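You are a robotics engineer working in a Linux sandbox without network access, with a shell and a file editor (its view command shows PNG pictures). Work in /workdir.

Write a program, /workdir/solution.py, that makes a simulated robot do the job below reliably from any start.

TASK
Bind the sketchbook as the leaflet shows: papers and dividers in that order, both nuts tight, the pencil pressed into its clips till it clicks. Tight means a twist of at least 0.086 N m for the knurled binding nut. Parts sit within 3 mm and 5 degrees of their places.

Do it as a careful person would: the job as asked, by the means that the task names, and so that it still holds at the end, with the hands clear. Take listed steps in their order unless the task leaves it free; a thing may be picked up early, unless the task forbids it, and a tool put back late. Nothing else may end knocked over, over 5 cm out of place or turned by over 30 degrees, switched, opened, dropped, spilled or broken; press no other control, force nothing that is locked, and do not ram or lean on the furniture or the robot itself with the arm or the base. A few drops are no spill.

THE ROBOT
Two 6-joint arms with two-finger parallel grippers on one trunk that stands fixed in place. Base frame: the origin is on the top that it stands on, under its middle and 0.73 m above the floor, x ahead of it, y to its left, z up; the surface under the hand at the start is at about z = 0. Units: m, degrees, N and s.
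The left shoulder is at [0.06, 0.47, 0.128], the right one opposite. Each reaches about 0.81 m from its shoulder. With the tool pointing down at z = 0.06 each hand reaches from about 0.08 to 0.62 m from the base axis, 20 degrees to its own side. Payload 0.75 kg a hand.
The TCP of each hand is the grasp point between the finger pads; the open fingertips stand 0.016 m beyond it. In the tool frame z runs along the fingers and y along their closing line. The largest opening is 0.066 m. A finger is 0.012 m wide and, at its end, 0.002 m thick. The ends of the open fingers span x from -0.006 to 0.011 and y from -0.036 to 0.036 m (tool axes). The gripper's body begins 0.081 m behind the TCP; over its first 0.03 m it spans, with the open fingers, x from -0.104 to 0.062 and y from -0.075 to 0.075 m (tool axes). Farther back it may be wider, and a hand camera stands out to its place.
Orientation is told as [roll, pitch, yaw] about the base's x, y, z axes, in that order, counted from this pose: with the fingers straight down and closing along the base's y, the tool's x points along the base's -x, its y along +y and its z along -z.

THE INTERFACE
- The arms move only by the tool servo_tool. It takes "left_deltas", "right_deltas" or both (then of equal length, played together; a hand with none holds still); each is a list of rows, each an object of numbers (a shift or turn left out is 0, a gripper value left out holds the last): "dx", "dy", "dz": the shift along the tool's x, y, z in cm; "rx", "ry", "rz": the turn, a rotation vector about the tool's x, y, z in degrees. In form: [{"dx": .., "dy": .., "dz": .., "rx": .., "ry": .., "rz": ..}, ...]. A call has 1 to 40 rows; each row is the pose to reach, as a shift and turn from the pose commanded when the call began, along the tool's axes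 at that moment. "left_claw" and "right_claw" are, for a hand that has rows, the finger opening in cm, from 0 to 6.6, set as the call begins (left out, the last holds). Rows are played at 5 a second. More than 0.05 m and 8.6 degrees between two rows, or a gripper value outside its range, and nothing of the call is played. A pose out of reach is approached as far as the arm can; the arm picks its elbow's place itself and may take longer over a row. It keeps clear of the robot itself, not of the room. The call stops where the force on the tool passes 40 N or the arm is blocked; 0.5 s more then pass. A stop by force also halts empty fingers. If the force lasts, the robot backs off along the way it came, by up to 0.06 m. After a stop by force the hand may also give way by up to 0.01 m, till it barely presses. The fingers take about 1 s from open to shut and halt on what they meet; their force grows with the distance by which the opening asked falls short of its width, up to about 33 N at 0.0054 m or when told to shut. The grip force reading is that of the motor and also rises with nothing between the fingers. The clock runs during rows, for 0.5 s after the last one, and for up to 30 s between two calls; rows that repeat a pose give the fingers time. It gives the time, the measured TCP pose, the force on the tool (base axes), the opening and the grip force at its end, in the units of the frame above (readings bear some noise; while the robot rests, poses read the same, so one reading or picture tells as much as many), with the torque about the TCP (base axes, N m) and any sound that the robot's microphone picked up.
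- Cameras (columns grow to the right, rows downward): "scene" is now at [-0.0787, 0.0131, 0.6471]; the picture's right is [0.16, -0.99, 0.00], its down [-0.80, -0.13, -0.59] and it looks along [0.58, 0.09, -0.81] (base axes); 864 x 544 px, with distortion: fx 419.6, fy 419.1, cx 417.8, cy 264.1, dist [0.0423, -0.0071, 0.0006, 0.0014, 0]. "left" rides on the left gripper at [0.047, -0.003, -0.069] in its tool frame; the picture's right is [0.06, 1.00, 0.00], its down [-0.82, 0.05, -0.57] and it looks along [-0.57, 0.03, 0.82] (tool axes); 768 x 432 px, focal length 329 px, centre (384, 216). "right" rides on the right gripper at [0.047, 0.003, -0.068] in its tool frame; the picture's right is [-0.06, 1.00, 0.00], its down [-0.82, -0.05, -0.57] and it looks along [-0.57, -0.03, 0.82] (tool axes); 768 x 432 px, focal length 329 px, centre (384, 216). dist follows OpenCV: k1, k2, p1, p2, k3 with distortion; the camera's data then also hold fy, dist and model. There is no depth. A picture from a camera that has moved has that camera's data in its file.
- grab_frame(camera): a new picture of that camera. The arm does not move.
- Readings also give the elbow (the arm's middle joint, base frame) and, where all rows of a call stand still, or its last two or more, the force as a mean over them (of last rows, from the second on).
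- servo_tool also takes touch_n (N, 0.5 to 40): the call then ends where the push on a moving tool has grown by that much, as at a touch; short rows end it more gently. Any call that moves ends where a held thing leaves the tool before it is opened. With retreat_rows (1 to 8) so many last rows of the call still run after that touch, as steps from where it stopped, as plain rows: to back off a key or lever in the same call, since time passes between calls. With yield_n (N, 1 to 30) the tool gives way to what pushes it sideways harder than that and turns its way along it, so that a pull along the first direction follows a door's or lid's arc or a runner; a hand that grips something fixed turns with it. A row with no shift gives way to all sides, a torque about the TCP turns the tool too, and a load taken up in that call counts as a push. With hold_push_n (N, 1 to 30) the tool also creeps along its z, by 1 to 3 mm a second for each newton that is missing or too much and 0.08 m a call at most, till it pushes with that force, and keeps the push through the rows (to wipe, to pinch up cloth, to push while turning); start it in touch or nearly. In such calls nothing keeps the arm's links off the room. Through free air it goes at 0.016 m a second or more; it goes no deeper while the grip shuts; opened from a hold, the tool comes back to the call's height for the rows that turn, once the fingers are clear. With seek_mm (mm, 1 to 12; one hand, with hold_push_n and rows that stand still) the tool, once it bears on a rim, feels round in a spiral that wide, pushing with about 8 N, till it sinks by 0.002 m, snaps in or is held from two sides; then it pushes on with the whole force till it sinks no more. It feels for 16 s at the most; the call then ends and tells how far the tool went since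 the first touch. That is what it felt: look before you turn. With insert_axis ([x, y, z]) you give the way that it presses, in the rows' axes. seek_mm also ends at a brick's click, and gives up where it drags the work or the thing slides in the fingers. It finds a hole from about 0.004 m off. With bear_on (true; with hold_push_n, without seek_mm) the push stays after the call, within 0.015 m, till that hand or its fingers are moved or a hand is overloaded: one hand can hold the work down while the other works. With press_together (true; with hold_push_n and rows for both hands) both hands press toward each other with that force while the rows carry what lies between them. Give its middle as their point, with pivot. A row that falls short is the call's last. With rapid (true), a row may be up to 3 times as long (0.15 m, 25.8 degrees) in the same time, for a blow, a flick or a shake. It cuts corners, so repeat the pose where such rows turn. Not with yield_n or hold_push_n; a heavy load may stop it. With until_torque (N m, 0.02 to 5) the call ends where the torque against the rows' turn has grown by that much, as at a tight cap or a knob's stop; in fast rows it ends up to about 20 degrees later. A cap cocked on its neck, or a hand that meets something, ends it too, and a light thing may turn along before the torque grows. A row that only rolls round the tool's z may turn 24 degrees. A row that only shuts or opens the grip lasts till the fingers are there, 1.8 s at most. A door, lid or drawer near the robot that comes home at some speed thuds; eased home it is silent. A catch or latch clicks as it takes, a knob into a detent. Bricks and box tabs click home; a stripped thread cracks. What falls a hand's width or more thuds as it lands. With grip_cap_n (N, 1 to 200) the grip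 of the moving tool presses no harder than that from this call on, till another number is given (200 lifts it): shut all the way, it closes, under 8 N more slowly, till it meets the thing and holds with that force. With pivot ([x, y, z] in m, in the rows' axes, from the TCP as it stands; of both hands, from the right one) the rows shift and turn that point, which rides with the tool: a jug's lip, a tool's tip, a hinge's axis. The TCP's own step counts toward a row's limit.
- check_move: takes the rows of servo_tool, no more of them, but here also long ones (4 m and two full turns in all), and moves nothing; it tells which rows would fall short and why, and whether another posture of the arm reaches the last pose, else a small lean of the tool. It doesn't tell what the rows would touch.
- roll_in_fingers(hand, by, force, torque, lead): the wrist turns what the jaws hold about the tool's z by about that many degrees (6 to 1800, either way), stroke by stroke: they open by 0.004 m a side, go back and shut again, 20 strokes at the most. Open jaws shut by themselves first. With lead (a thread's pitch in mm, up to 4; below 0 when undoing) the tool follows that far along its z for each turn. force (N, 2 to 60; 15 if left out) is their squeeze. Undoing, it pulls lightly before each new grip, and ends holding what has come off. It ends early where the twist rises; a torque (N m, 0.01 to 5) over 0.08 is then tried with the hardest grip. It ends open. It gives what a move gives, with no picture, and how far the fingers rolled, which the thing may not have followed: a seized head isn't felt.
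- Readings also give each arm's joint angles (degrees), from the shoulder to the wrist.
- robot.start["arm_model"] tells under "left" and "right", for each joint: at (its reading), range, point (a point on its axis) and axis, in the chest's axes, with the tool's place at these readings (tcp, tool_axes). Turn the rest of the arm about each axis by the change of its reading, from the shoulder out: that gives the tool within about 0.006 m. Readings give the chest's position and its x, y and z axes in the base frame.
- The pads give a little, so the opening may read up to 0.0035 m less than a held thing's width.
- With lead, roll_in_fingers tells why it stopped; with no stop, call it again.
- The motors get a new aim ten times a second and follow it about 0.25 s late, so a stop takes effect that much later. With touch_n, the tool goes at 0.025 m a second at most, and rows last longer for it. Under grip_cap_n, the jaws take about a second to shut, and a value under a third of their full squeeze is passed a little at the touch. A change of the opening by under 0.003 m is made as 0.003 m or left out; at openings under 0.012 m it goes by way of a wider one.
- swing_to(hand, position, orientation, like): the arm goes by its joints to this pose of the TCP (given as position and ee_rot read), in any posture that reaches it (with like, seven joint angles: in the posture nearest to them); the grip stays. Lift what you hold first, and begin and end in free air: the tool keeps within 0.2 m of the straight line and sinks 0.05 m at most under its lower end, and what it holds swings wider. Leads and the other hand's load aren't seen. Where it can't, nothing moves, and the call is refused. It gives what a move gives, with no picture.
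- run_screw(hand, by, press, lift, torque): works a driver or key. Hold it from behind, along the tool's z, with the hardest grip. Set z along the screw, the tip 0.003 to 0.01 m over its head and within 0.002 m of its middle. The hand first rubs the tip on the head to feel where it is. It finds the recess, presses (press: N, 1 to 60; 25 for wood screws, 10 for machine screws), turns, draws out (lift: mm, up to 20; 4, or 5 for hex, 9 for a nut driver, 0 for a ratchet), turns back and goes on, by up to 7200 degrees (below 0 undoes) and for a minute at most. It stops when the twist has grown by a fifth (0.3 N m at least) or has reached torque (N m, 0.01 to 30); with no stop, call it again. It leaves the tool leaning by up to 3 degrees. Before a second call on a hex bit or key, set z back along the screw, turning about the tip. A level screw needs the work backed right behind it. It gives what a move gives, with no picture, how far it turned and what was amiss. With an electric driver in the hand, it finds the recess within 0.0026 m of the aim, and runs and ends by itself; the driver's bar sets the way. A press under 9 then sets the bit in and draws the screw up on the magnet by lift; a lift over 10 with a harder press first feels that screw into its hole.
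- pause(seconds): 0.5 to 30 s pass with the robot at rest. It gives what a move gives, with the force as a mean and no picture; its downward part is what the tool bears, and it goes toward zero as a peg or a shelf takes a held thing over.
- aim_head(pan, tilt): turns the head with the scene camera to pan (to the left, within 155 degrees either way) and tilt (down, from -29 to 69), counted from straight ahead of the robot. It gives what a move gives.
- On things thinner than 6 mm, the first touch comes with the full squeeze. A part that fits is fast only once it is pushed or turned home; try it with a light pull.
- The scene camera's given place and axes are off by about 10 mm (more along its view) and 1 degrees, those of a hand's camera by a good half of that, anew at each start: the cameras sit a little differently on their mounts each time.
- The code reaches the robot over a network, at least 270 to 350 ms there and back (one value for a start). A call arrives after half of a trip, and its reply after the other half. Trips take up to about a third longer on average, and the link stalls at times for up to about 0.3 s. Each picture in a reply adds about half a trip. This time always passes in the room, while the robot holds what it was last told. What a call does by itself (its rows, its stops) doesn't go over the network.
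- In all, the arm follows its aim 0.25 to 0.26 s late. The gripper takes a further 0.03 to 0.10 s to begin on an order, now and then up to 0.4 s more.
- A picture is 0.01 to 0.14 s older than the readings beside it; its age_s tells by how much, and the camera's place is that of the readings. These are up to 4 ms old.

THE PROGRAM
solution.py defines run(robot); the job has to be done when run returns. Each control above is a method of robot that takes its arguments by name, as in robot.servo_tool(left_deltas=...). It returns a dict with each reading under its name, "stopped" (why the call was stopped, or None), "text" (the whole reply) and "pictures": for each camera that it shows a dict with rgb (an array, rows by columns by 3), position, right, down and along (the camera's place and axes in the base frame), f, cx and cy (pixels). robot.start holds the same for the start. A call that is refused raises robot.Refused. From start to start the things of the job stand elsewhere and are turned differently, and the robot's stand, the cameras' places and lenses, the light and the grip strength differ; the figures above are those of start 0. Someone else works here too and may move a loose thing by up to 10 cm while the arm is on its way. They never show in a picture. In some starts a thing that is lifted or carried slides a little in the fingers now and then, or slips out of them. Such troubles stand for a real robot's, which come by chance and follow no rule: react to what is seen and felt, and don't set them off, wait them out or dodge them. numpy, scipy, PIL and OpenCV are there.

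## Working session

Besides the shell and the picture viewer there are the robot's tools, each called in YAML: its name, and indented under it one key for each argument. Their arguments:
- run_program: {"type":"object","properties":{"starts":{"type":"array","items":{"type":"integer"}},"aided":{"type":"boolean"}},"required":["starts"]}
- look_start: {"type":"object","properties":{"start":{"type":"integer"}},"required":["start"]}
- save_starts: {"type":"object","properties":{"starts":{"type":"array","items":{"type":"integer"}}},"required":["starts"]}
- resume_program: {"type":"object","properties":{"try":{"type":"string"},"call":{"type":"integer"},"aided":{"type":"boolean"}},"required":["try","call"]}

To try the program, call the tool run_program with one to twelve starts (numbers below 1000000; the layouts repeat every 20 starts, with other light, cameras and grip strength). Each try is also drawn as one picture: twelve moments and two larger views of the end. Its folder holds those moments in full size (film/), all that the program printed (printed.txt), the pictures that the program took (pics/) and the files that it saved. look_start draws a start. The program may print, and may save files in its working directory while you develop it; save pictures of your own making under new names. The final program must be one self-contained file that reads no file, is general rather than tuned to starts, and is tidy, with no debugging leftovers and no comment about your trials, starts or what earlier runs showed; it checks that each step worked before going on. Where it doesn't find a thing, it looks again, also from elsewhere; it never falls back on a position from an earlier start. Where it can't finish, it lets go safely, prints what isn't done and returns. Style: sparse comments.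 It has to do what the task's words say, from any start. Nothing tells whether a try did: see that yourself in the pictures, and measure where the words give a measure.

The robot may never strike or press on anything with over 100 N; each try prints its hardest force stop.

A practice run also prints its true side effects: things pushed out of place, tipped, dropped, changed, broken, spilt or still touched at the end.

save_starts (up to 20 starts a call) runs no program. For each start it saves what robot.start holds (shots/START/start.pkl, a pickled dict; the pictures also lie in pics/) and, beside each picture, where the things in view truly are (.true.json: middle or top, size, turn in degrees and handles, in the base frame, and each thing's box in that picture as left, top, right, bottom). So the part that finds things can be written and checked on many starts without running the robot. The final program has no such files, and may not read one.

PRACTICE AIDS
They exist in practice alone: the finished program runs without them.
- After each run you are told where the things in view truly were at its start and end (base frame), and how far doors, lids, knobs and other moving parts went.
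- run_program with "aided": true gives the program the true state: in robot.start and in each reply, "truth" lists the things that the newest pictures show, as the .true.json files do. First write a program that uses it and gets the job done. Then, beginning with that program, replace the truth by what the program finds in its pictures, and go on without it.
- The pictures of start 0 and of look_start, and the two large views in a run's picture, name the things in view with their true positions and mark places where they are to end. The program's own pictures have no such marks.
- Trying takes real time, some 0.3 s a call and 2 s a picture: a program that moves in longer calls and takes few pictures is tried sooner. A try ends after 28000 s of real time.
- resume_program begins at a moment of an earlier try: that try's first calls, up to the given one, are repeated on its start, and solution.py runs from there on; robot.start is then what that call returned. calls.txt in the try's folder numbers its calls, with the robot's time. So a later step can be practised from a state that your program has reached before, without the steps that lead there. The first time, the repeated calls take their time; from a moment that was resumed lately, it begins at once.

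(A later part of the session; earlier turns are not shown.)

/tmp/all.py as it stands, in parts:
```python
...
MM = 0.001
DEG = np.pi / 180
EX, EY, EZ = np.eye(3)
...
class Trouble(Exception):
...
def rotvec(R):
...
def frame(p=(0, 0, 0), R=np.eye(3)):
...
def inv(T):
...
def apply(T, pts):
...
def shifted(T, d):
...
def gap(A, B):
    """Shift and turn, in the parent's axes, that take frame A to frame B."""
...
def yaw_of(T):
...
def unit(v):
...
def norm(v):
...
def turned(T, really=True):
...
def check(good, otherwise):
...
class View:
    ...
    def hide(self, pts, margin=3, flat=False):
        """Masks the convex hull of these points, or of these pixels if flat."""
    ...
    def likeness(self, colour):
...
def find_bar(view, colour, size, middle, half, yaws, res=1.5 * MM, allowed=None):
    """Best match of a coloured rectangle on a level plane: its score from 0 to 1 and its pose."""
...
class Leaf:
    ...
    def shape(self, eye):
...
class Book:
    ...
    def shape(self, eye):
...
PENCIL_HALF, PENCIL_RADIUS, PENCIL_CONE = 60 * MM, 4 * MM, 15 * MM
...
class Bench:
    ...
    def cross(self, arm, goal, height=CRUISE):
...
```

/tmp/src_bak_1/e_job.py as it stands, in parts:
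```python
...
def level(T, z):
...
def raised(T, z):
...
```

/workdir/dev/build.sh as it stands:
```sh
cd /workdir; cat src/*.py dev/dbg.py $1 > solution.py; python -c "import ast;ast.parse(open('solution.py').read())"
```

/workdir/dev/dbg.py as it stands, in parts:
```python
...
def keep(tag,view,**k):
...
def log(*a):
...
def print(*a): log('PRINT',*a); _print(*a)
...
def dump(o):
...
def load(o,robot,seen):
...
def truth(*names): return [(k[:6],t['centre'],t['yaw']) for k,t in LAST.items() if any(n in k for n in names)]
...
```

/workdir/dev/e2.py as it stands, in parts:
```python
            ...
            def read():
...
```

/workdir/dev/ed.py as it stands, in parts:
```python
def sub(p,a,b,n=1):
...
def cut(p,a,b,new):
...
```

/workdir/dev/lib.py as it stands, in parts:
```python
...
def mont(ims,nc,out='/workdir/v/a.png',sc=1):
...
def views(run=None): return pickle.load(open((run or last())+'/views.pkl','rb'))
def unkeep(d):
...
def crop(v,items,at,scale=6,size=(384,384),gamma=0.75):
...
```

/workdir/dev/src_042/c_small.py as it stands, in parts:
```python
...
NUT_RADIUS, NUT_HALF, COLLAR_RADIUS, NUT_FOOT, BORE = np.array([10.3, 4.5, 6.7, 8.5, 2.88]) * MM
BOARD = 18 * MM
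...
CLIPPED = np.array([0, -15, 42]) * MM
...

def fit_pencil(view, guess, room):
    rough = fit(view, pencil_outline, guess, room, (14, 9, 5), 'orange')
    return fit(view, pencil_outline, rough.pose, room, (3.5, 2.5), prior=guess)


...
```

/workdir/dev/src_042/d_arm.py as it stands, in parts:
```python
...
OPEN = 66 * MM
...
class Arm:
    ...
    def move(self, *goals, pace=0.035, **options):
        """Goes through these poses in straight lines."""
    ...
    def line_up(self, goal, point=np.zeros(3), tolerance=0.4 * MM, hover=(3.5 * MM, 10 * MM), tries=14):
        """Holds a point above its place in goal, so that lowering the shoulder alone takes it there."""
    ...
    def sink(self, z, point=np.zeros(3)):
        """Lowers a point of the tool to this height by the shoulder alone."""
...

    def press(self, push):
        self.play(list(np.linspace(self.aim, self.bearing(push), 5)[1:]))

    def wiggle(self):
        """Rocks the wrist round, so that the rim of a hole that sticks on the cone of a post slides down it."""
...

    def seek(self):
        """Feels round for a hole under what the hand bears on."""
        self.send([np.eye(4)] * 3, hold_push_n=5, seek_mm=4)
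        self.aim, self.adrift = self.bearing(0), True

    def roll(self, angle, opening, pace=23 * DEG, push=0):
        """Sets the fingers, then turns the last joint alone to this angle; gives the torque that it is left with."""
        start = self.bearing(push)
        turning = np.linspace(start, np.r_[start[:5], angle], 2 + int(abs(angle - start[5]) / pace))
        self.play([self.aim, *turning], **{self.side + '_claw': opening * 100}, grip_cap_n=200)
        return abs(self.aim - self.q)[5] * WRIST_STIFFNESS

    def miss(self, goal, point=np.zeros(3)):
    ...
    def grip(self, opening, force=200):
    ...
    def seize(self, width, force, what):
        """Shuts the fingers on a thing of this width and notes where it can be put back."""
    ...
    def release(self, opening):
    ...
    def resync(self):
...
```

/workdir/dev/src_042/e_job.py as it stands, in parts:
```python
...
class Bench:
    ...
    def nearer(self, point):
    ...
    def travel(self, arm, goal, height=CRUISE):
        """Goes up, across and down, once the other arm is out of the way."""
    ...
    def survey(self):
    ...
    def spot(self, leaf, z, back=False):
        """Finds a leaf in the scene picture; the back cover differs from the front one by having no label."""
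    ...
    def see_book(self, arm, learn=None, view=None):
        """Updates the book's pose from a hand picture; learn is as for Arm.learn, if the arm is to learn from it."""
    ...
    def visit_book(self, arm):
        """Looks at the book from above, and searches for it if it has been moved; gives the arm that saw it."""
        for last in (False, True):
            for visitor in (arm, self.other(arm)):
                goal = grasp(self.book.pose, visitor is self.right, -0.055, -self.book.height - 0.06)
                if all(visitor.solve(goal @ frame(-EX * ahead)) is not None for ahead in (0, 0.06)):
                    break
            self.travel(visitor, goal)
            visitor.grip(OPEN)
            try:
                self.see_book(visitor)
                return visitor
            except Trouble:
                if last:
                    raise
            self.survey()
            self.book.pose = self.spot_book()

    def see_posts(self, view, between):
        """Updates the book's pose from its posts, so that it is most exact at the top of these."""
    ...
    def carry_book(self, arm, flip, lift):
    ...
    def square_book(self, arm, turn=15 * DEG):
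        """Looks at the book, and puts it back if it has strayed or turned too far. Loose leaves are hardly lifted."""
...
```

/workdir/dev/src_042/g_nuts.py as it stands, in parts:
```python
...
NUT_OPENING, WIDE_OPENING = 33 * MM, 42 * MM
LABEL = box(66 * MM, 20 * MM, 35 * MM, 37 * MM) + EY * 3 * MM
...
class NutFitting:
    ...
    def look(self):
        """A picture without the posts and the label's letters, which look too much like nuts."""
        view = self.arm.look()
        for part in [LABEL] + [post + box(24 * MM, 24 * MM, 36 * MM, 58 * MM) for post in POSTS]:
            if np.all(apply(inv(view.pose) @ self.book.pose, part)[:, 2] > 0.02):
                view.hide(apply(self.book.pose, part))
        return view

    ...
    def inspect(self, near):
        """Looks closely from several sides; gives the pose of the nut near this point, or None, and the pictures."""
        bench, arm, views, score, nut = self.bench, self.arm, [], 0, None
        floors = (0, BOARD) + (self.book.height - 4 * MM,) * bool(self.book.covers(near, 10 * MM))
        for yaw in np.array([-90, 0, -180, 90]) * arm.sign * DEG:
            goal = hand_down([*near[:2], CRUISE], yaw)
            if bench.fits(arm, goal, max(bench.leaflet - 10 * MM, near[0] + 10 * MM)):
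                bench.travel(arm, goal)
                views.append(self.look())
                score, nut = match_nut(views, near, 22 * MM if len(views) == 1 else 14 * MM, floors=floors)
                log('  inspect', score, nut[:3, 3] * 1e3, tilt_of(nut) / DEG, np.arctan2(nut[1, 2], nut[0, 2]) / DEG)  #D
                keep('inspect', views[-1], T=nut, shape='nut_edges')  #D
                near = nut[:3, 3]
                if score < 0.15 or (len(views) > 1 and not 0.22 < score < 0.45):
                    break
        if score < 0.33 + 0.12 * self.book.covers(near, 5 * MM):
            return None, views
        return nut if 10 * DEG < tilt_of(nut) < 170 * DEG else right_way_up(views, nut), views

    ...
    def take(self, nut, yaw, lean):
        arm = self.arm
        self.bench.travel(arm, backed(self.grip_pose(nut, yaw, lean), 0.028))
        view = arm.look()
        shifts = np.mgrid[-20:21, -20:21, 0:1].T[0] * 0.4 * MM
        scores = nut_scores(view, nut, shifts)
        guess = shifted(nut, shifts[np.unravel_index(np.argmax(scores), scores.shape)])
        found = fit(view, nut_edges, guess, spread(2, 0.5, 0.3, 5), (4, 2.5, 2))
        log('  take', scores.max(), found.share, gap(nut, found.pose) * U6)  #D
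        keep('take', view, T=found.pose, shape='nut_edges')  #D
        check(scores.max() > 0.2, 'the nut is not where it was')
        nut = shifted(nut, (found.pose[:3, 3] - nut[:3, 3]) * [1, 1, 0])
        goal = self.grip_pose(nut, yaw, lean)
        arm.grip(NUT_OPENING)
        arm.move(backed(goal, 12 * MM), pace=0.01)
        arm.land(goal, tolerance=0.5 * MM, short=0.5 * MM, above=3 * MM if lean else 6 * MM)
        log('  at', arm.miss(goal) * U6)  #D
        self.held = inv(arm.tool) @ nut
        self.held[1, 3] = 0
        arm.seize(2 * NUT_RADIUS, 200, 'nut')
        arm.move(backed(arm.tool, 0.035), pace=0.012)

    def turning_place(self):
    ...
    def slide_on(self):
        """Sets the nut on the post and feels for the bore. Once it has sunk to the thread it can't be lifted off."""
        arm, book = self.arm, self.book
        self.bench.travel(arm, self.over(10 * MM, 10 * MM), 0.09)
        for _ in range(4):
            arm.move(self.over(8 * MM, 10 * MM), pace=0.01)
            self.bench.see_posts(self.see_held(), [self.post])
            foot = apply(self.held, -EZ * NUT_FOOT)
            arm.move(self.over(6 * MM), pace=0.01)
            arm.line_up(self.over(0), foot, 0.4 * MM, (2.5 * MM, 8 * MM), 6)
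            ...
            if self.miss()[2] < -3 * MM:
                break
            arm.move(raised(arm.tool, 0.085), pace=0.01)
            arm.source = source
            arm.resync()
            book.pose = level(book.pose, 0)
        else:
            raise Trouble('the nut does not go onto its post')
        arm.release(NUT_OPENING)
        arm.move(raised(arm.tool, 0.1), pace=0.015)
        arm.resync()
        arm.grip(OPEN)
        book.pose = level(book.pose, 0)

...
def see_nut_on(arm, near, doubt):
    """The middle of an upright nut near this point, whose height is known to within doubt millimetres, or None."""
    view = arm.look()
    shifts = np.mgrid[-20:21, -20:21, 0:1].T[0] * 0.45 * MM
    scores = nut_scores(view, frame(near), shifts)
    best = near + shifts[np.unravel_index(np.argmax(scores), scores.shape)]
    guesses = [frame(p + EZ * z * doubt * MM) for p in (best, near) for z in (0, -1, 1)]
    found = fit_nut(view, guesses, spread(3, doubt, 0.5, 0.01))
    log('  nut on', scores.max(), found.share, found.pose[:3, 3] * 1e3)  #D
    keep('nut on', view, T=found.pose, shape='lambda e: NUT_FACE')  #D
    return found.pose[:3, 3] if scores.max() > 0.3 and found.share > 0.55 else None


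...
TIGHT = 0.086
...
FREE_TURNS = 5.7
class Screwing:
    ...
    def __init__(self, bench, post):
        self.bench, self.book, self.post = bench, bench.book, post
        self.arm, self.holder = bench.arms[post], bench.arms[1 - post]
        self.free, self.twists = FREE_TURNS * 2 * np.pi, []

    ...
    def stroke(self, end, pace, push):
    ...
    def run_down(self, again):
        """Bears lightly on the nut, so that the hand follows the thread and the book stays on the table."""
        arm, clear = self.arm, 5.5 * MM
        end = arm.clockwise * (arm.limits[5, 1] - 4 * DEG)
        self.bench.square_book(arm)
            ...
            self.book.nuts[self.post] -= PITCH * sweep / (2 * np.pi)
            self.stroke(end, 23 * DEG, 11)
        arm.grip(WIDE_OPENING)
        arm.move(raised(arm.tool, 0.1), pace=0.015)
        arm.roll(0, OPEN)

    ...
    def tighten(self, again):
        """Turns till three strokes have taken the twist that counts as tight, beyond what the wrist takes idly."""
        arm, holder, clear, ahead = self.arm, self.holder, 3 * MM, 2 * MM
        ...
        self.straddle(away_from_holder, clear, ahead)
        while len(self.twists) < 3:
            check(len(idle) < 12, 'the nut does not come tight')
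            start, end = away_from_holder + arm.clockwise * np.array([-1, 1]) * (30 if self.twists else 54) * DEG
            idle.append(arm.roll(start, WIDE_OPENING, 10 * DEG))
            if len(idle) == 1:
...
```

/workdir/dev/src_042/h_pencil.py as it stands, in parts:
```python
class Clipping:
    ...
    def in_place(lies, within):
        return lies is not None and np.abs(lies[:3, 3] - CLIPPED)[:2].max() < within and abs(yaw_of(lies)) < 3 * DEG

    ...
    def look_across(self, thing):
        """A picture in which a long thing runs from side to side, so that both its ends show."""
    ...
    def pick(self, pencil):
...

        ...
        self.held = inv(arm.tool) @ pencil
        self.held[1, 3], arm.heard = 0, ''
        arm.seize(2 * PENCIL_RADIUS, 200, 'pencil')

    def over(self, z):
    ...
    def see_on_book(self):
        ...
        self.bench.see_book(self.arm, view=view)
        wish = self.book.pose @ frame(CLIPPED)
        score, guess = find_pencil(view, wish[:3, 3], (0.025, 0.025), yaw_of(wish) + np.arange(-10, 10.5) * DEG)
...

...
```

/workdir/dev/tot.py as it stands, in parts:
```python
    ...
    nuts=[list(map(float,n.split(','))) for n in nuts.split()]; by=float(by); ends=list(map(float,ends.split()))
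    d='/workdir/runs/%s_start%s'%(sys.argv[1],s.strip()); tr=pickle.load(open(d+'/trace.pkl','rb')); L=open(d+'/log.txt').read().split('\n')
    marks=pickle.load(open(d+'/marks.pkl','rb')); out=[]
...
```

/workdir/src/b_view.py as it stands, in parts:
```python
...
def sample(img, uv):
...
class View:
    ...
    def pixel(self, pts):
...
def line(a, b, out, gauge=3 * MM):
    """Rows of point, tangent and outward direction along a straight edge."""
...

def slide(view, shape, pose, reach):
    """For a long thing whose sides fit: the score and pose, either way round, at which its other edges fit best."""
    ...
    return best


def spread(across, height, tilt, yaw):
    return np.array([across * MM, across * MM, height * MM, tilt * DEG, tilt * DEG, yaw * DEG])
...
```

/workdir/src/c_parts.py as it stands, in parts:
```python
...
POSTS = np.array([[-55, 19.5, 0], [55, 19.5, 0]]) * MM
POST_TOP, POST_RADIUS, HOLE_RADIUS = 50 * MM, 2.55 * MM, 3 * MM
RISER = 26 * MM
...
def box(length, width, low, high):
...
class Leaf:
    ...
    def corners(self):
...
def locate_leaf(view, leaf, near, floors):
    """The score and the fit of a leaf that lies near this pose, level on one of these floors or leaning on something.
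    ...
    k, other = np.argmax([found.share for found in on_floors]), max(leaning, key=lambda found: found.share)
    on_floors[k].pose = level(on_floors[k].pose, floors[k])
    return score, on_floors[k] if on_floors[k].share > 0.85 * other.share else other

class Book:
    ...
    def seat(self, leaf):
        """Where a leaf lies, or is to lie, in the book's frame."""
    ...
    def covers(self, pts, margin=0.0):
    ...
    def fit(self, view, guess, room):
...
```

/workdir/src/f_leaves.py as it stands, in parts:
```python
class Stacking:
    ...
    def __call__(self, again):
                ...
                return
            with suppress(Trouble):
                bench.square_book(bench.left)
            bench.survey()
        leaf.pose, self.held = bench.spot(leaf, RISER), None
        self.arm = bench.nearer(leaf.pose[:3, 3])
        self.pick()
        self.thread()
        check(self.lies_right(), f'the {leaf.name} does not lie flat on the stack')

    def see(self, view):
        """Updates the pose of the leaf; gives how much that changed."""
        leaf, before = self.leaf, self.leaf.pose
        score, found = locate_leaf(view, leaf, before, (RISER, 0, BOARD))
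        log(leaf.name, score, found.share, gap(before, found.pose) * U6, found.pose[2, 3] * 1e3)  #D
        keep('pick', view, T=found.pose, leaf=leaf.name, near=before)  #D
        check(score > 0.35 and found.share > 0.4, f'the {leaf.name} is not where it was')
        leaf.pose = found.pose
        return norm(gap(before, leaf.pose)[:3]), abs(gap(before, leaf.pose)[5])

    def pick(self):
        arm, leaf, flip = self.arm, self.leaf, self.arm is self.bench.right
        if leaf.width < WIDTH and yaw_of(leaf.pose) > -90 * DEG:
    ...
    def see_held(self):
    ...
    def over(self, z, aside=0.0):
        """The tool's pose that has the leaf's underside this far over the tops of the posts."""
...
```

View /workdir/v/a.png

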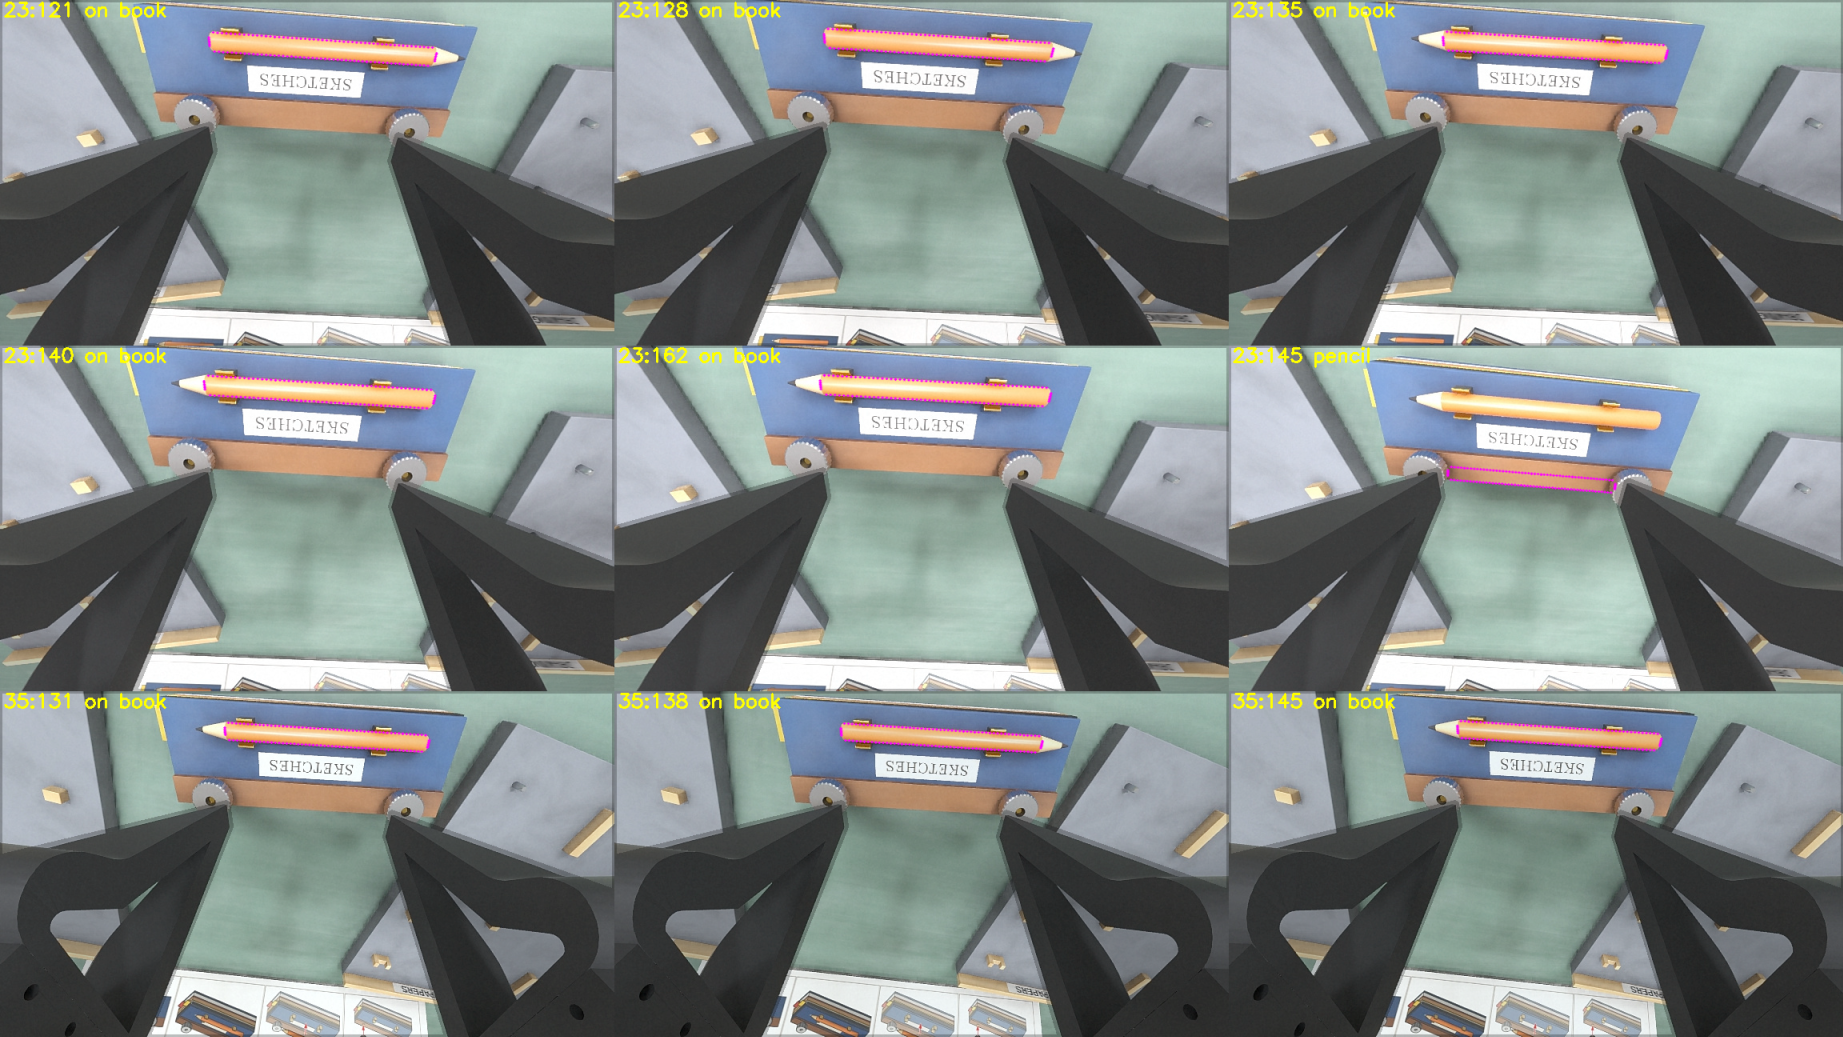

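```bash
cd /workdir && cat > /tmp/e1.py <<'EOF'
exec(open('dev/ed.py').read())
cut('src/b_view.py','def slide(view','def spread(','''def alignment(view, rows, pose, shifts=np.zeros((1, 1, 3))):
    """How well the picture's edges run along these rows, from -1 to 1, for each shift of them."""
    uv, ahead = (view.pixel(apply(pose, rows[:, :3] + shifts + d * rows[:, 3:6])) for d in (0, MM))
    angle, grain = 2 * np.arctan2(*(ahead - uv).transpose(2, 0, 1)[::-1]), sample(view.grain(), uv)
    scores = -(grain[..., 0] * np.cos(angle) + grain[..., 1] * np.sin(angle)).sum(1)
    return scores / np.maximum(sample(view.free, uv).sum(1), 0.4 * len(rows))


def slide(view, shape, pose, reach):
    """For a long thing whose sides fit: the score and pose, either way round, at which its other edges fit best."""
    best, shifts = (-1.0, pose), EX * np.arange(-reach, reach, 0.6 * MM)[:, None, None]
    for handicap, T in ((0, pose), (0.05, turned(pose))):
        rows = shape(apply(inv(T), view.eye))
        scores = alignment(view, rows[np.abs(rows[:, 3]) < 0.99], T, shifts) - handicap
        if scores.max() > best[0]:
            best = (float(scores.max()), T @ frame(shifts[np.argmax(scores), 0]))
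    return best


''')
EOF
cat dev/ed.py; python /tmp/e1.py; cat > dev/tp.py <<'EOF'
exec(open('/workdir/dev/lib.py').read())
def cone_rows(eye):
    neck = EX * (PENCIL_HALF - PENCIL_CONE)
    side = unit(np.cross(EX, eye - neck))
    return np.vstack([line(neck + s * PENCIL_RADIUS * side, EX * PENCIL_HALF, s * side, MM)[2:-2] for s in (1, -1)])
def cone(view,pose):
    shifts=np.mgrid[-4:5,-2:3,0:1].reshape(3,-1).T[:,None]*0.5*MM
    return alignment(view,cone_rows(apply(inv(pose),view.eye)),pose,shifts).max()
import os
P='/tmp/pv.pkl'
if not os.path.exists(P):
    out=[]
    for f in sorted(glob.glob('/workdir/runs/*/views.pkl')):
        try: V=pickle.load(open(f,'rb'))
        except Exception as e: continue
        for i,d in enumerate(V):
            if d['tag'] in('on book','pencil') and 'T' in d and abs(d['pose'][:3,0]@d['T'][:3,0])>0.8: out.append((f.split('/')[-2],i,d))
    pickle.dump(out,open(P,'wb'))
ims=[]
for r,i,d in pickle.load(open(P,'rb')):
    v=unkeep(d); T=d['T']; T2=turned(T)@frame(EX*PENCIL_CONE)
    a,b=cone(v,T),cone(v,T2)
    print(r,i,d['tag'],'%.2f %.2f'%(a,b),'FLIP' if b>a else '')
EOF
python dev/tp.py
```

```text
def sub(p,a,b,n=1):
    s=open(p).read(); assert s.count(a)>=1,(p,a); open(p,'w').write(s.replace(a,b) if n==0 else s.replace(a,b,n))
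def cut(p,a,b,new):
    s=open(p).read(); i=s.index(a); j=s.index(b,i) if b else len(s); open(p,'w').write(s[:i]+new+s[j:])
032_start1 60 pencil 0.84 0.04 
032_start1 66 on book 0.78 -0.05 
032_start1 69 on book 0.84 -0.18 
032_start1 72 on book 0.83 0.13 
032_start1 75 on book 0.83 0.40 
032_start1 78 on book 0.83 0.38 
035_start1 2 pencil 0.85 0.01 
035_start1 9 on book 0.87 0.05 
035_start1 16 on book 0.86 0.02 
035_start1 19 on book 0.88 0.06 
040_start12 103 pencil 0.55 0.04 
040_start12 108 on book -0.01 0.50 FLIP
040_start12 110 pencil 0.56 0.01 
040_start12 114 on book -0.01 0.49 FLIP
040_start12 118 on book -0.02 0.48 FLIP
040_start12 120 pencil 0.01 0.54 FLIP
040_start12 124 on book -0.00 0.51 FLIP
040_start12 126 pencil 0.01 0.58 FLIP
040_start13 120 pencil 0.02 0.85 FLIP
040_start13 127 on book 0.87 -0.01 
040_start13 134 on book 0.89 0.07 
040_start13 136 on book 0.89 0.07 
040_start16 119 pencil 0.65 0.01 
040_start16 123 pencil 0.65 0.02 
040_start16 127 pencil 0.55 0.02 
040_start16 131 pencil 0.59 0.01 
040_start16 135 pencil 0.64 0.01 
040_start30 123 pencil 0.86 0.03 
040_start30 130 on book 0.90 0.02 
040_start30 132 on book 0.89 0.02 
040_start31 114 pencil 0.87 0.07 
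040_start31 121 on book 0.89 0.03 
040_start31 123 on book 0.88 0.03 
042_start20 130 pencil 0.87 0.04 
042_start20 137 on book 0.87 0.03 
042_start20 139 on book 0.86 0.02 
042_start21 117 pencil 0.84 0.03 
042_start21 124 on book 0.83 0.05 
042_start21 131 on book 0.83 0.05 
042_start21 133 on book 0.85 0.04 
042_start22 151 pencil 0.85 0.04 
042_start22 158 on book 0.87 0.02 
042_start22 160 on book 0.87 0.03 
042_start23 107 pencil 0.86 0.04 
042_start23 114 on book 0.04 0.86 FLIP
042_start23 121 on book -0.02 0.85 FLIP
042_start23 128 on book 0.86 -0.00 
042_start23 135 on book 0.86 0.03 
042_start23 138 on book 0.87 0.02 
042_start23 140 on book 0.85 0.03 
042_start23 143 on book 0.86 0.00 
042_start23 145 pencil 0.14 -0.04 
042_start23 149 on book 0.87 0.02 
042_start23 155 on book 0.86 0.04 
042_start23 162 on book 0.00 0.86 FLIP
042_start23 164 pencil 0.05 -0.08 
042_start25 111 pencil 0.87 0.07 
042_start25 118 on book 0.87 0.04 
042_start25 120 on book 0.88 0.04 
042_start26 124 pencil 0.86 0.06 
042_start26 131 on book 0.88 0.05 
042_start26 133 on book 0.03 0.87 FLIP
042_start26 136 on book 0.87 0.04 
042_start26 138 on book 0.87 0.04 
042_start29 105 pencil 0.87 0.06 
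042_start29 112 on book 0.87 0.06 
042_start29 114 on book 0.87 0.08 
042_start35 124 pencil 0.85 0.00 
042_start35 131 on book 0.02 0.88 FLIP
042_start35 138 on book 0.85 0.01 
042_start35 145 on book 0.87 0.04 
042_start35 147 on book 0.87 0.02 
042_start36 125 pencil 0.87 0.04 
042_start36 132 on book 0.87 0.05 
042_start36 134 on book 0.88 0.03 
```

```bash
cd /workdir && grep -E "sunk|wiggled|sought" runs/04[012]_start*/log.txt | sed 's/runs\///; s/\/log.txt//' | awk '{$2="";$3="";print}' | tr -s ' ' | awk '{k=$1; sub(":.*","",k); if(k!=p){printf "\n%s",k; p=k}; $1=""; printf " |%s",$0}' | cut -c1-330
```

```text
040_start12 | #66 sunk [-0.74 -0.63 -4.79] | #76 sunk [-0.43 0.01 -1.54] | #76 wiggled [-0.62 -0.01 -4.87]
040_start13 | #76 sunk [-0.90 0.04 -4.40] | #76 wiggled [1.45 -1.03 -4.54] | #86 sunk [-0.40 -0.28 -4.61]
040_start15 | #67 sunk [-0.32 -0.14 -4.35] | #67 wiggled [0.49 -1.58 -5.67] | #82 sunk [0.27 -0.86 0.29] | #82 wiggled [1.70 -2.37 -5.63]
040_start16 | #80 sunk [0.20 -1.00 -3.26] | #80 wiggled [2.30 -1.78 -6.44] | #90 sunk [0.15 0.09 -0.98] | #90 wiggled [-1.08 -0.77 -5.45]
040_start17 | #66 sunk [-0.91 -0.52 -5.21] | #76 sunk [-0.77 -0.60 -5.47]
040_start27 | #72 sunk [-0.87 -0.45 -4.68]
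040_start28 | #67 sunk [-0.06 -0.64 -5.04] | #77 sunk [0.06 0.04 -5.23]
040_start30 | #80 sunk [-1.01 -0.50 -5.16] | #95 sunk [-0.78 -0.17 -4.06] | #95 wiggled [2.08 0.07 -4.34]
040_start31 | #69 sunk [-0.41 -0.42 -5.02] | #86 sunk [0.11 -0.49 -4.49] | #86 wiggled [1.85 -0.12 -4.85]
040_start34 | #69 sunk [-1.57 0.87 -3.58] | #69 wiggled [1.23 0.35 -3.97] | #84 sunk [-1.15 1.35 -4.46] | #84 wiggled [-0.28 2.90 -4.44]
040_start39 | #65 sunk [0.88 1.24 -1.77] | #65 wiggled [2.53 1.81 -2.07] | #65 sought [1.45 -8.79 -8.13] None
041_start1 | #22 sunk [-0.49 0.41 -4.50] | #22 wiggled [-0.49 -0.33 -5.47] | #39 sunk [-0.60 0.33 -5.12]
041_start10 | #22 sunk [-0.53 0.08 -4.06] | #22 wiggled [2.24 -0.20 -5.24] | #44 sunk [-0.99 -0.15 -5.14]
041_start14 | #22 sunk [-0.64 -0.62 -5.61] | #37 sunk [1.62 1.10 0.27] | #37 wiggled [2.41 0.85 -5.18]
041_start15 | #22 sunk [-0.48 -0.49 -5.22] | #42 sunk [-0.47 -0.90 -4.85]
041_start18 | #22 sunk [-1.36 -0.08 -0.09] | #22 wiggled [1.19 2.50 -0.09] | #22 sought [2.31 0.57 -7.20] stopped in row 3 (left hand): it sank and bears again, or is held from two sides; the commanded pose is now the measured one | #37 sunk [-1.29 -0.75 -4.64]
041_start19 | #22 sunk [0.38 -0.30 -0.38] | #22 wiggled [0.90 -0.97 -5.36] | #43 sunk [-0.33 -0.54 -5.22]
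041_start27 | #22 sunk [-0.39 -0.21 -0.93] | #22 wiggled [-0.90 -0.91 -4.86] | #32 sunk [-0.63 -0.61 -5.18]
041_start28 | #22 sunk [-0.08 0.12 -5.72] | #42 sunk [-0.78 -0.24 -4.76]
041_start30 | #22 sunk [-0.91 0.61 -4.67] | #42 sunk [-0.78 -0.41 -4.03] | #42 wiggled [1.54 -0.12 -4.18]
041_start39 | #22 sunk [-0.01 -0.20 -1.08] | #22 wiggled [2.05 0.75 -1.56] | #22 sought [-0.56 -1.35 -7.59] stopped in row 3 (left hand): it sank and bears again, or is held from two sides; the commanded pose is now the measured one | #47 sunk [1.32 -0.21 1.38] | #47 wiggled [2.89 -0.71 -3.45]
041_start7 | #27 sunk [-0.73 -0.18 -4.34] | #27 wiggled [-0.13 -0.72 -5.35] | #55 sunk [-1.08 -0.45 -5.13]
041_start8 | #22 sunk [-0.23 -0.31 -5.75] | #42 sunk [-0.62 0.31 -4.48] | #42 wiggled [0.04 -1.02 -4.86]
042_start20 | #74 sunk [0.56 0.03 -0.06] | #74 wiggled [-0.61 0.69 -4.70] | #84 sunk [-0.74 -0.54 -5.10]
042_start21 | #66 sunk [-0.07 0.34 -1.45] | #66 wiggled [-0.63 -0.88 -5.91] | #83 sunk [-1.02 -0.23 -3.08] | #83 wiggled [0.67 0.34 -5.35]
042_start22 | #107 sunk [-0.80 -0.64 -5.46] | #117 sunk [-0.52 -0.40 -4.49] | #117 wiggled [0.64 -0.00 -4.67]
042_start23 | #66 sunk [-1.07 -0.25 -6.09] | #76 sunk [-0.64 -0.29 -5.39]
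042_start25 | #72 sunk [-0.66 -0.63 -6.40] | #82 sunk [-0.28 -0.51 -5.86]
042_start26 | #71 sunk [-0.68 -0.50 -5.82] | #81 sunk [-0.47 0.08 -6.25]
042_start29 | #64 sunk [-0.68 -0.08 -5.41] | #74 sunk [1.75 0.88 -0.82] | #74 wiggled [3.05 1.90 -6.29]
042_start32 | #85 sunk [-0.10 1.27 -0.47] | #85 wiggled [1.31 1.64 -0.84] | #85 sought [-0.81 0.80 -6.25] stopped in row 3 (left hand): it sank and bears again, or is held from two sides; the commanded pose is now the measured one
042_start35 | #67 sunk [-0.12 0.42 -2.42] | #67 wiggled [1.58 0.38 -5.28] | #87 sunk [-1.00 0.28 -5.25]
042_start36 | #82 sunk [-1.19 0.37 -4.75] | #92 sunk [0.32 -0.20 -0.47] | #92 wiggled [-0.39 -0.02 -4.97]
042_start37 | #67 sunk [0.60 -0.18 2.41] | #67 wiggled [3.46 1.85 0.81] | #67 sought [3.96 3.17 -5.70] stopped in row 3 (left hand): it sank and bears again, or is held from two sides; the commanded pose is now the measured one | #77 sunk [-0.12 -0.65 -4.58]
```

```bash
cd /workdir && grep -h "nut on" runs/04[012]_start*/log.txt | awk '{print $6,$7}' | sort -n | head -12 | tr '\n' '|'; echo; grep -h "nut on" runs/04[012]_start*/log.txt | awk '{print $7,$6}' | sort -n | head -12| tr '\n' '|'; echo; grep -h -E "#[0-9]+ book " runs/04[02]_start*/log.txt | awk '{print $5}' | sort -n | awk '{a[NR]=$1}END{for(i=0;i<=10;i++)printf "%s ",a[int(1+(NR-1)*i*i/100)]; print NR}'
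cat > /tmp/e2.py <<'EOF'
exec(open('dev/ed.py').read())
cut('src/c_small.py','def fit_pencil(',None,'''def pencil_cone(eye):
    neck = EX * (PENCIL_HALF - PENCIL_CONE)
    side = unit(np.cross(EX, eye - neck))
    return np.vstack([line(neck + s * PENCIL_RADIUS * side, EX * PENCIL_HALF, s * side, MM)[2:-2] for s in (1, -1)])


def fit_pencil(view, guess, room):
    rough = fit(view, pencil_outline, guess, room, (14, 9, 5), 'orange')
    return fit(view, pencil_outline, rough.pose, room, (3.5, 2.5), prior=guess)


def find_barrel(view, middle, half, yaws, res=MM):
    return find_bar(view, 'orange', (2 * PENCIL_HALF - PENCIL_CONE, 2 * PENCIL_RADIUS), middle, half, yaws, res)


def locate_pencil(view, near, half, room):
    """How clearly the sharpened end of a pencil near this pose shows, and the pencil's fit."""
    barrel = find_barrel(view, near[:3, 3], (half, half), yaw_of(near) + np.arange(-10, 10.5) * DEG)[1]
    found = fit_pencil(view, barrel @ frame(EX * PENCIL_CONE / 2), room)
    ways = found.pose, turned(found.pose) @ frame(EX * PENCIL_CONE)
    shifts = np.mgrid[-4:5, -2:3, 0:1].reshape(3, -1).T[:, None] * 0.5 * MM
    cones = [alignment(view, pencil_cone(apply(inv(T), view.eye)), T, shifts).max() for T in ways]
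    found.pose = ways[np.argmax(cones)]
    return max(cones), found
''')
cut('src/h_pencil.py','        bench.survey()\n        score, pencil','    def pick(','''        bench.survey()
        strip = self.book.leaves[-1]
        bench.scene.hide(apply(self.book.pose @ self.book.seat(strip), strip.corners()))
        score, seen = find_barrel(bench.scene, np.array([0.3, 0, 0.025]), (0.24, 0.52), np.arange(-90, 90, 2) * DEG, 2 * MM)
        log('pencil', score, seen[:3, 3] * 1e3, yaw_of(seen) / DEG)  #D
        check(score > 0.25, 'the pencil is not in sight')
        self.arm = bench.nearer(seen[:3, 3])
        view = self.look_across(seen)

        def match(z):
            return locate_pencil(view, level(seen, z), 0.04, spread(8, 4, 0.5, 3))
        rough = max((match(z * MM) for z in (4, 13, 22, 29, 42)), key=lambda m: m[0] * m[1].share)[1]
        cone, found = match(rough.pose[2, 3])
        log('  pencil', cone, found.share, rough.pose[2, 3] * 1e3, found.pose[:3, 3] * 1e3, rotvec(found.pose[:3, :3]) / DEG)  #D
        keep('pencil', view, T=found.pose, shape='pencil_outline')  #D
        check(cone > 0.3 and found.share > 0.5, 'the pencil is not where it was')
        return level(found.pose, max(found.pose[2, 3], PENCIL_RADIUS))

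''')
sub('src/h_pencil.py','''        self.held[1, 3], arm.heard = 0, ''
        arm.seize(2 * PENCIL_RADIUS, 200, 'pencil')
''','''        self.held[1, 3] = 0
        arm.seize(2 * PENCIL_RADIUS, 200, 'pencil')
        arm.heard = ''
''')
cut('src/h_pencil.py','        wish = self.book.pose','    def press(','''        cone, found = locate_pencil(view, self.book.pose @ frame(CLIPPED), 0.025, spread(3, 0.5, 0.3, 2))
        pose = inv(self.book.pose) @ found.pose
        log('  on book', cone, found.share, pose[:3, 3] * 1e3, rotvec(pose[:3, :3]) / DEG, truth('pencil', 'front'))  #D
        keep('on book', view, T=found.pose, shape='pencil_outline')  #D
        return level(pose, pose[2, 3]) if cone > 0.3 and found.share > 0.5 else None

''')
sub('src/h_pencil.py','''        return lies is not None and np.abs(lies[:3, 3] - CLIPPED)[:2].max() < within and abs(yaw_of(lies)) < 3 * DEG''',
'''        return lies is not None and all(np.abs(lies[:3, 3] - CLIPPED)[:2] < [within, 3 * MM]) and abs(yaw_of(lies)) < 3 * DEG''')
# leaves
sub('src/c_parts.py','''    on_floors[k].pose = level(on_floors[k].pose, floors[k])
''','''    if abs(on_floors[k].pose[2, 3] - floors[k]) < 2 * MM:
        on_floors[k].pose = level(on_floors[k].pose, floors[k])
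''')
sub('src/f_leaves.py','''        score, found = locate_leaf(view, leaf, before, (RISER, 0, BOARD))
''','''        floors = (RISER, 0, BOARD) + (self.book.height, POST_TOP) * bool(self.book.covers(before[:3, 3], 20 * MM))
        score, found = locate_leaf(view, leaf, before, floors)
''')
sub('src/f_leaves.py','''            with suppress(Trouble):
                bench.square_book(bench.left)
            bench.survey()
''','''            bench.survey()
            if not self.book.covers(bench.spot(leaf, RISER)[:3, 3], 25 * MM):
                bench.square_book(bench.left)
                bench.survey()
''')
sub('src/e_job.py','''            self.see_book(visitor)
            self.carry_book(''','''            first = book.pose
            self.see_book(visitor)
            check(norm(gap(first, book.pose)[:3]) < 8 * MM, 'the book is not where it was')
            self.carry_book(''')
# nuts
sub('src/g_nuts.py','''        for part in [LABEL] + [post + box(24 * MM, 24 * MM, 36 * MM, 58 * MM) for post in POSTS]:
''','''        sizes = [(11, 11, 36, 52) if self.tried and k == self.post else (24, 24, 36, 58) for k in (0, 1)]
        for part in [LABEL] + [post + box(*size) * MM for post, size in zip(POSTS, sizes)]:
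''')
sub('src/g_nuts.py','''(self.book.height - 4 * MM,) * bool''','''(self.book.height - 4 * MM, self.book.height) * bool''')
sub('src/g_nuts.py','''        if score < 0.33 + 0.12 * self.book.covers(near, 5 * MM):
''','''        on_post = np.linalg.norm((apply(self.book.pose, POSTS) - near)[:, :2], axis=1).min() < 5 * MM
        if on_post or score < 0.33 + 0.12 * self.book.covers(near, 5 * MM):
''')
cut('src/g_nuts.py','''        """Sets the nut on the post and feels''','''        arm.release(NUT_OPENING)
        arm.move(raised(arm.tool, 0.1)''','''        """Sets the nut on the post, trying round about if it doesn't sink. Once it has sunk it can't be lifted off."""
        arm, book, source = self.arm, self.book, self.arm.source
        self.bench.travel(arm, self.over(10 * MM, 10 * MM), 0.09)
        for offset in np.array([0 * EX, 0 * EX, -EX, EY, -EY, EX]) * 1.3 * MM:
            arm.move(self.over(8 * MM, 10 * MM), pace=0.01)
            self.bench.see_posts(self.see_held(), [self.post])
            book.pose = book.pose @ frame(offset)
            foot = apply(self.held, -EZ * NUT_FOOT)
            arm.move(self.over(6 * MM), pace=0.01)
            arm.line_up(self.over(0), foot, 0.4 * MM, (2.5 * MM, 8 * MM), 6)
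            arm.source, self.tried = None, True
            arm.sink(apply(self.over(-5.5 * MM), foot)[2], foot)
            log('  sunk', self.miss() * 1e3)  #D
            if self.miss()[2] > -4.5 * MM:
                arm.wiggle()
                log('  wiggled', self.miss() * 1e3)  #D
            if self.miss()[2] < -2.8 * MM:
                break
            arm.move(shifted(arm.tool, EZ * 12 * MM), pace=0.01)
            book.pose = level(book.pose, 0)
        else:
            arm.source = source
            raise Trouble('the nut does not go onto its post')
''')
sub('src/g_nuts.py','''        arm.move(raised(arm.tool, 0.1), pace=0.015)
        arm.resync()
        arm.grip(OPEN)
''','''        arm.move(raised(arm.tool, 0.1), pace=0.015)
        arm.grip(OPEN)
''')
cut('src/d_arm.py','    def seek(self)','    def roll(','')
sub('src/g_nuts.py','scores.max() > 0.3 and found.share > 0.55','scores.max() > 0.47 and found.share > 0.6')
sub('src/g_nuts.py','''            self.stroke(end, 23 * DEG, 11)
''','''            self.stroke(end, 23 * DEG, 11)
            arm.press(0)
''')
sub('src/g_nuts.py','self.free, self.twists = FREE_TURNS * 2 * np.pi, []','self.free, self.strokes, self.twists = FREE_TURNS * 2 * np.pi, 0, []')
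sub('src/g_nuts.py','''        """Turns till three strokes have taken the twist that counts as tight, beyond what the wrist takes idly."""''',
'''        """Turns till several strokes have taken the twist that counts as tight, beyond what the wrist takes idly."""''')
sub('src/g_nuts.py','''        while len(self.twists) < 3:
            check(len(idle) < 12, 'the nut does not come tight')
            start, end = away_from_holder + arm.clockwise * np.array([-1, 1]) * (30 if self.twists else 54) * DEG
''','''        while len(self.twists) < (3 if sum(twist > 1.75 * TIGHT for twist in self.twists) > 1 else 6):
            check(len(idle) < 14, 'the nut does not come tight')
            start, end = away_from_holder + arm.clockwise * np.array([-1, 1]) * (30 if self.strokes else 54) * DEG
            self.strokes += 1
''')
sub('dev/dbg.py','70*60','130*60')
EOF
python /tmp/e2.py && cat > dev/tp.py <<'EOF'
exec(open('/workdir/dev/lib.py').read())
for r,i,d in pickle.load(open('/tmp/pv.pkl','rb')):
    v=unkeep(d); T=d['T']; near=level(shifted(T,[0.004,0.006,0]),T[2,3])
    c,f=locate_pencil(v,near,0.025,spread(3,0.5,0.3,2))
    g=inv(T)@f.pose
    if c<0.75 or f.share<0.7 or norm(g[:3,3])>0.0007: print(r,i,d['tag'],'%.2f %.2f'%(c,f.share),g[:3,3]*1e3,round(yaw_of(g)/DEG))
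EOF
python dev/tp.py
```

```text
-0.02 0.43|0.05 0.45|0.08 0.43|0.10 0.47|0.11 0.53|0.12 0.50|0.13 0.28|0.13 0.57|0.17 0.47|0.18 0.42|0.19 0.28|0.23 0.48|
0.28 0.13|0.28 0.19|0.35 0.50|0.38 0.46|0.40 0.43|0.40 0.49|0.42 0.18|0.42 0.39|0.43 -0.02|0.43 0.08|0.43 0.45|0.43 0.46|
0.25 0.37 0.51 0.68 0.70 0.72 0.76 0.86 0.89 0.92 0.95 489
032_start1 60 pencil 0.84 0.84 [0.72 0.69 1.32] 0
032_start1 66 on book 0.32 0.91 [-6.82 -0.07  0.16] -179
032_start1 69 on book 0.81 0.98 [-0.1  -0.43  0.97] -1
032_start1 72 on book 0.80 0.99 [-0.13 -0.45  1.03] -1
032_start1 75 on book 0.81 0.99 [-0.16 -0.36  0.85] -1
032_start1 78 on book 0.81 0.96 [-0.2  -0.34  0.8 ] -1
035_start1 2 pencil 0.86 0.90 [1.07 0.43 1.24] 0
035_start1 9 on book 0.85 0.91 [ 2.08 -0.09  0.25] 1
035_start1 16 on book 0.88 0.92 [ 3.78 -0.07  0.07] 1
035_start1 19 on book 0.87 0.91 [ 2.06 -0.14  0.37] 1
040_start12 103 pencil 0.55 0.46 [-0.1  -0.03 -0.12] 0
040_start12 108 on book 0.19 0.67 [-33.08   3.39   0.14] -171
040_start12 110 pencil 0.56 0.53 [-0.07 -0.02 -0.12] 0
040_start12 114 on book 0.27 0.67 [-19.23   6.15   0.53] 10
040_start12 118 on book 0.19 0.61 [-33.61   3.46   0.27] -171
040_start12 120 pencil 0.54 0.48 [-15.    -0.01   0.01] 180
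040_start12 124 on book 0.06 0.69 [-32.34   3.66   0.32] -171
040_start12 126 pencil 0.58 0.53 [-14.98   0.01  -0.05] 180
040_start13 120 pencil 0.85 0.92 [-15.02   0.01  -0.02] 180
040_start16 119 pencil 0.59 0.52 [ 9.33  0.   -0.06] 0
040_start16 123 pencil 0.64 0.54 [-0.06 -0.02 -0.06] 0
040_start16 127 pencil 0.55 0.56 [0.17 0.03 0.2 ] 0
040_start16 131 pencil 0.59 0.54 [0.07 0.02 0.08] 0
040_start16 135 pencil 0.64 0.56 [0.04 0.01 0.05] 0
042_start23 114 on book 0.86 0.76 [-15.     0.01   0.02] -180
042_start23 121 on book 0.85 0.78 [-15.    -0.     0.01] 180
042_start23 128 on book 0.86 0.66 [ 0.    0.   -0.02] 0
042_start23 138 on book 0.87 0.70 [-0.01  0.01  0.02] 0
042_start23 140 on book 0.37 0.59 [-0.38 30.57 -0.59] 180
042_start23 143 on book 0.34 0.57 [-0.55 30.42 -0.42] 180
042_start23 145 pencil 0.14 0.68 [ 0.14  0.14 -0.27] 0
042_start23 162 on book 0.40 0.63 [-14.41 -30.32  -0.12] 0
042_start23 164 pencil 0.03 0.59 [-0.07  0.06 -0.1 ] 0
042_start26 133 on book 0.25 0.52 [-14.86 -30.04  -0.1 ] 0
042_start29 112 on book 0.87 0.69 [ 0.02  0.01 -0.15] 0
042_start29 114 on book 0.87 0.67 [ 0.    0.01 -0.15] 0
042_start35 131 on book 0.88 0.97 [-15.     0.    -0.01] -180
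042_start36 134 on book 0.88 0.69 [-0.    0.01 -0.02] 0
```

```bash
cd /workdir && cat > /tmp/s.py <<'EOF'
exec(open('/workdir/dev/lib.py').read())
ims=[]
for r,i,d in pickle.load(open('/tmp/pv.pkl','rb')):
    if (r,i) in [('040_start12',103),('040_start12',108),('040_start16',119),('042_start23',140),('042_start26',133),('032_start1',66)]:
        v=unkeep(d); ims.append(crop(v,[(pencil_outline,d['T'])],d['T'][:3,3],2,(768,300),1)); 
        v2=unkeep(d); v2.rgb=np.dstack([v.likeness('orange')*255]*3); ims.append(crop(v2,[],d['T'][:3,3],2,(768,300),1))
        p=apply(d['T'],np.array([[0,y,3] for y in (-3,-1.5,0,1.5,3)])*MM); print(r,i,sample(v.rgb,v.pixel(p)).round(),sample(v.tone,v.pixel(p))[:,:2].ravel())
mont(ims,2,sc=0.8)
EOF
python /tmp/s.py; grep -h "nut on" runs/04[012]_start*/log.txt | awk '$6>0.3{print $6,$7}' | sort -n | head -24 | tr '\n' '|'
```

```text
032_start1 66 [[250. 158.  86.]
 [255. 206. 148.]
 [247. 166.  87.]
 [255. 146.  60.]
 [180. 104.  58.]] [ 0.36 -0.54  0.16 -0.32  0.31 -0.57  0.47 -0.8   0.51 -0.68]
040_start12 103 [[234. 144.  68.]
 [252. 208. 164.]
 [234. 166. 111.]
 [227. 134.  55.]
 [208. 117.  47.]] [ 0.45 -0.65  0.22 -0.25  0.32 -0.37  0.5  -0.79  0.56 -0.84]
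040_start12 108 [[162. 118.  86.]
 [149. 105.  71.]
 [149. 103.  70.]
 [153. 107.  74.]
 [143.  97.  66.]] [ 0.33 -0.28  0.34 -0.33  0.36 -0.33  0.36 -0.32  0.38 -0.33]
040_start16 119 [[247. 164.  78.]
 [253. 236. 185.]
 [252. 202. 136.]
 [254. 160.  68.]
 [250. 138.  46.]] [ 0.31 -0.57  0.03 -0.18  0.15 -0.3   0.38 -0.69  0.49 -0.86]
042_start23 140 [[254. 210. 133.]
 [253. 255. 231.]
 [252. 221. 160.]
 [254. 181.  94.]
 [245. 148.  75.]] [ 0.17 -0.47 -0.01 -0.15  0.11 -0.34  0.31 -0.66  0.46 -0.62]
042_start26 133 [[242. 139.  69.]
 [255. 179.  89.]
 [255. 207. 134.]
 [255. 230. 169.]
 [255. 204. 123.]] [ 0.47 -0.61  0.31 -0.65  0.16 -0.4   0.07 -0.29  0.19 -0.48]
0.32 0.52|0.32 0.53|0.32 0.57|0.32 0.58|0.33 0.55|0.34 0.48|0.35 0.50|0.36 0.45|0.39 0.42|0.39 0.60|0.41 0.52|0.43 0.40|0.45 0.43|0.46 0.38|0.46 0.43|0.46 0.47|0.47 0.47|0.48 0.72|0.49 0.40|0.49 0.48|0.49 0.50|0.49 0.53|0.50 0.35|0.53 0.55|
```

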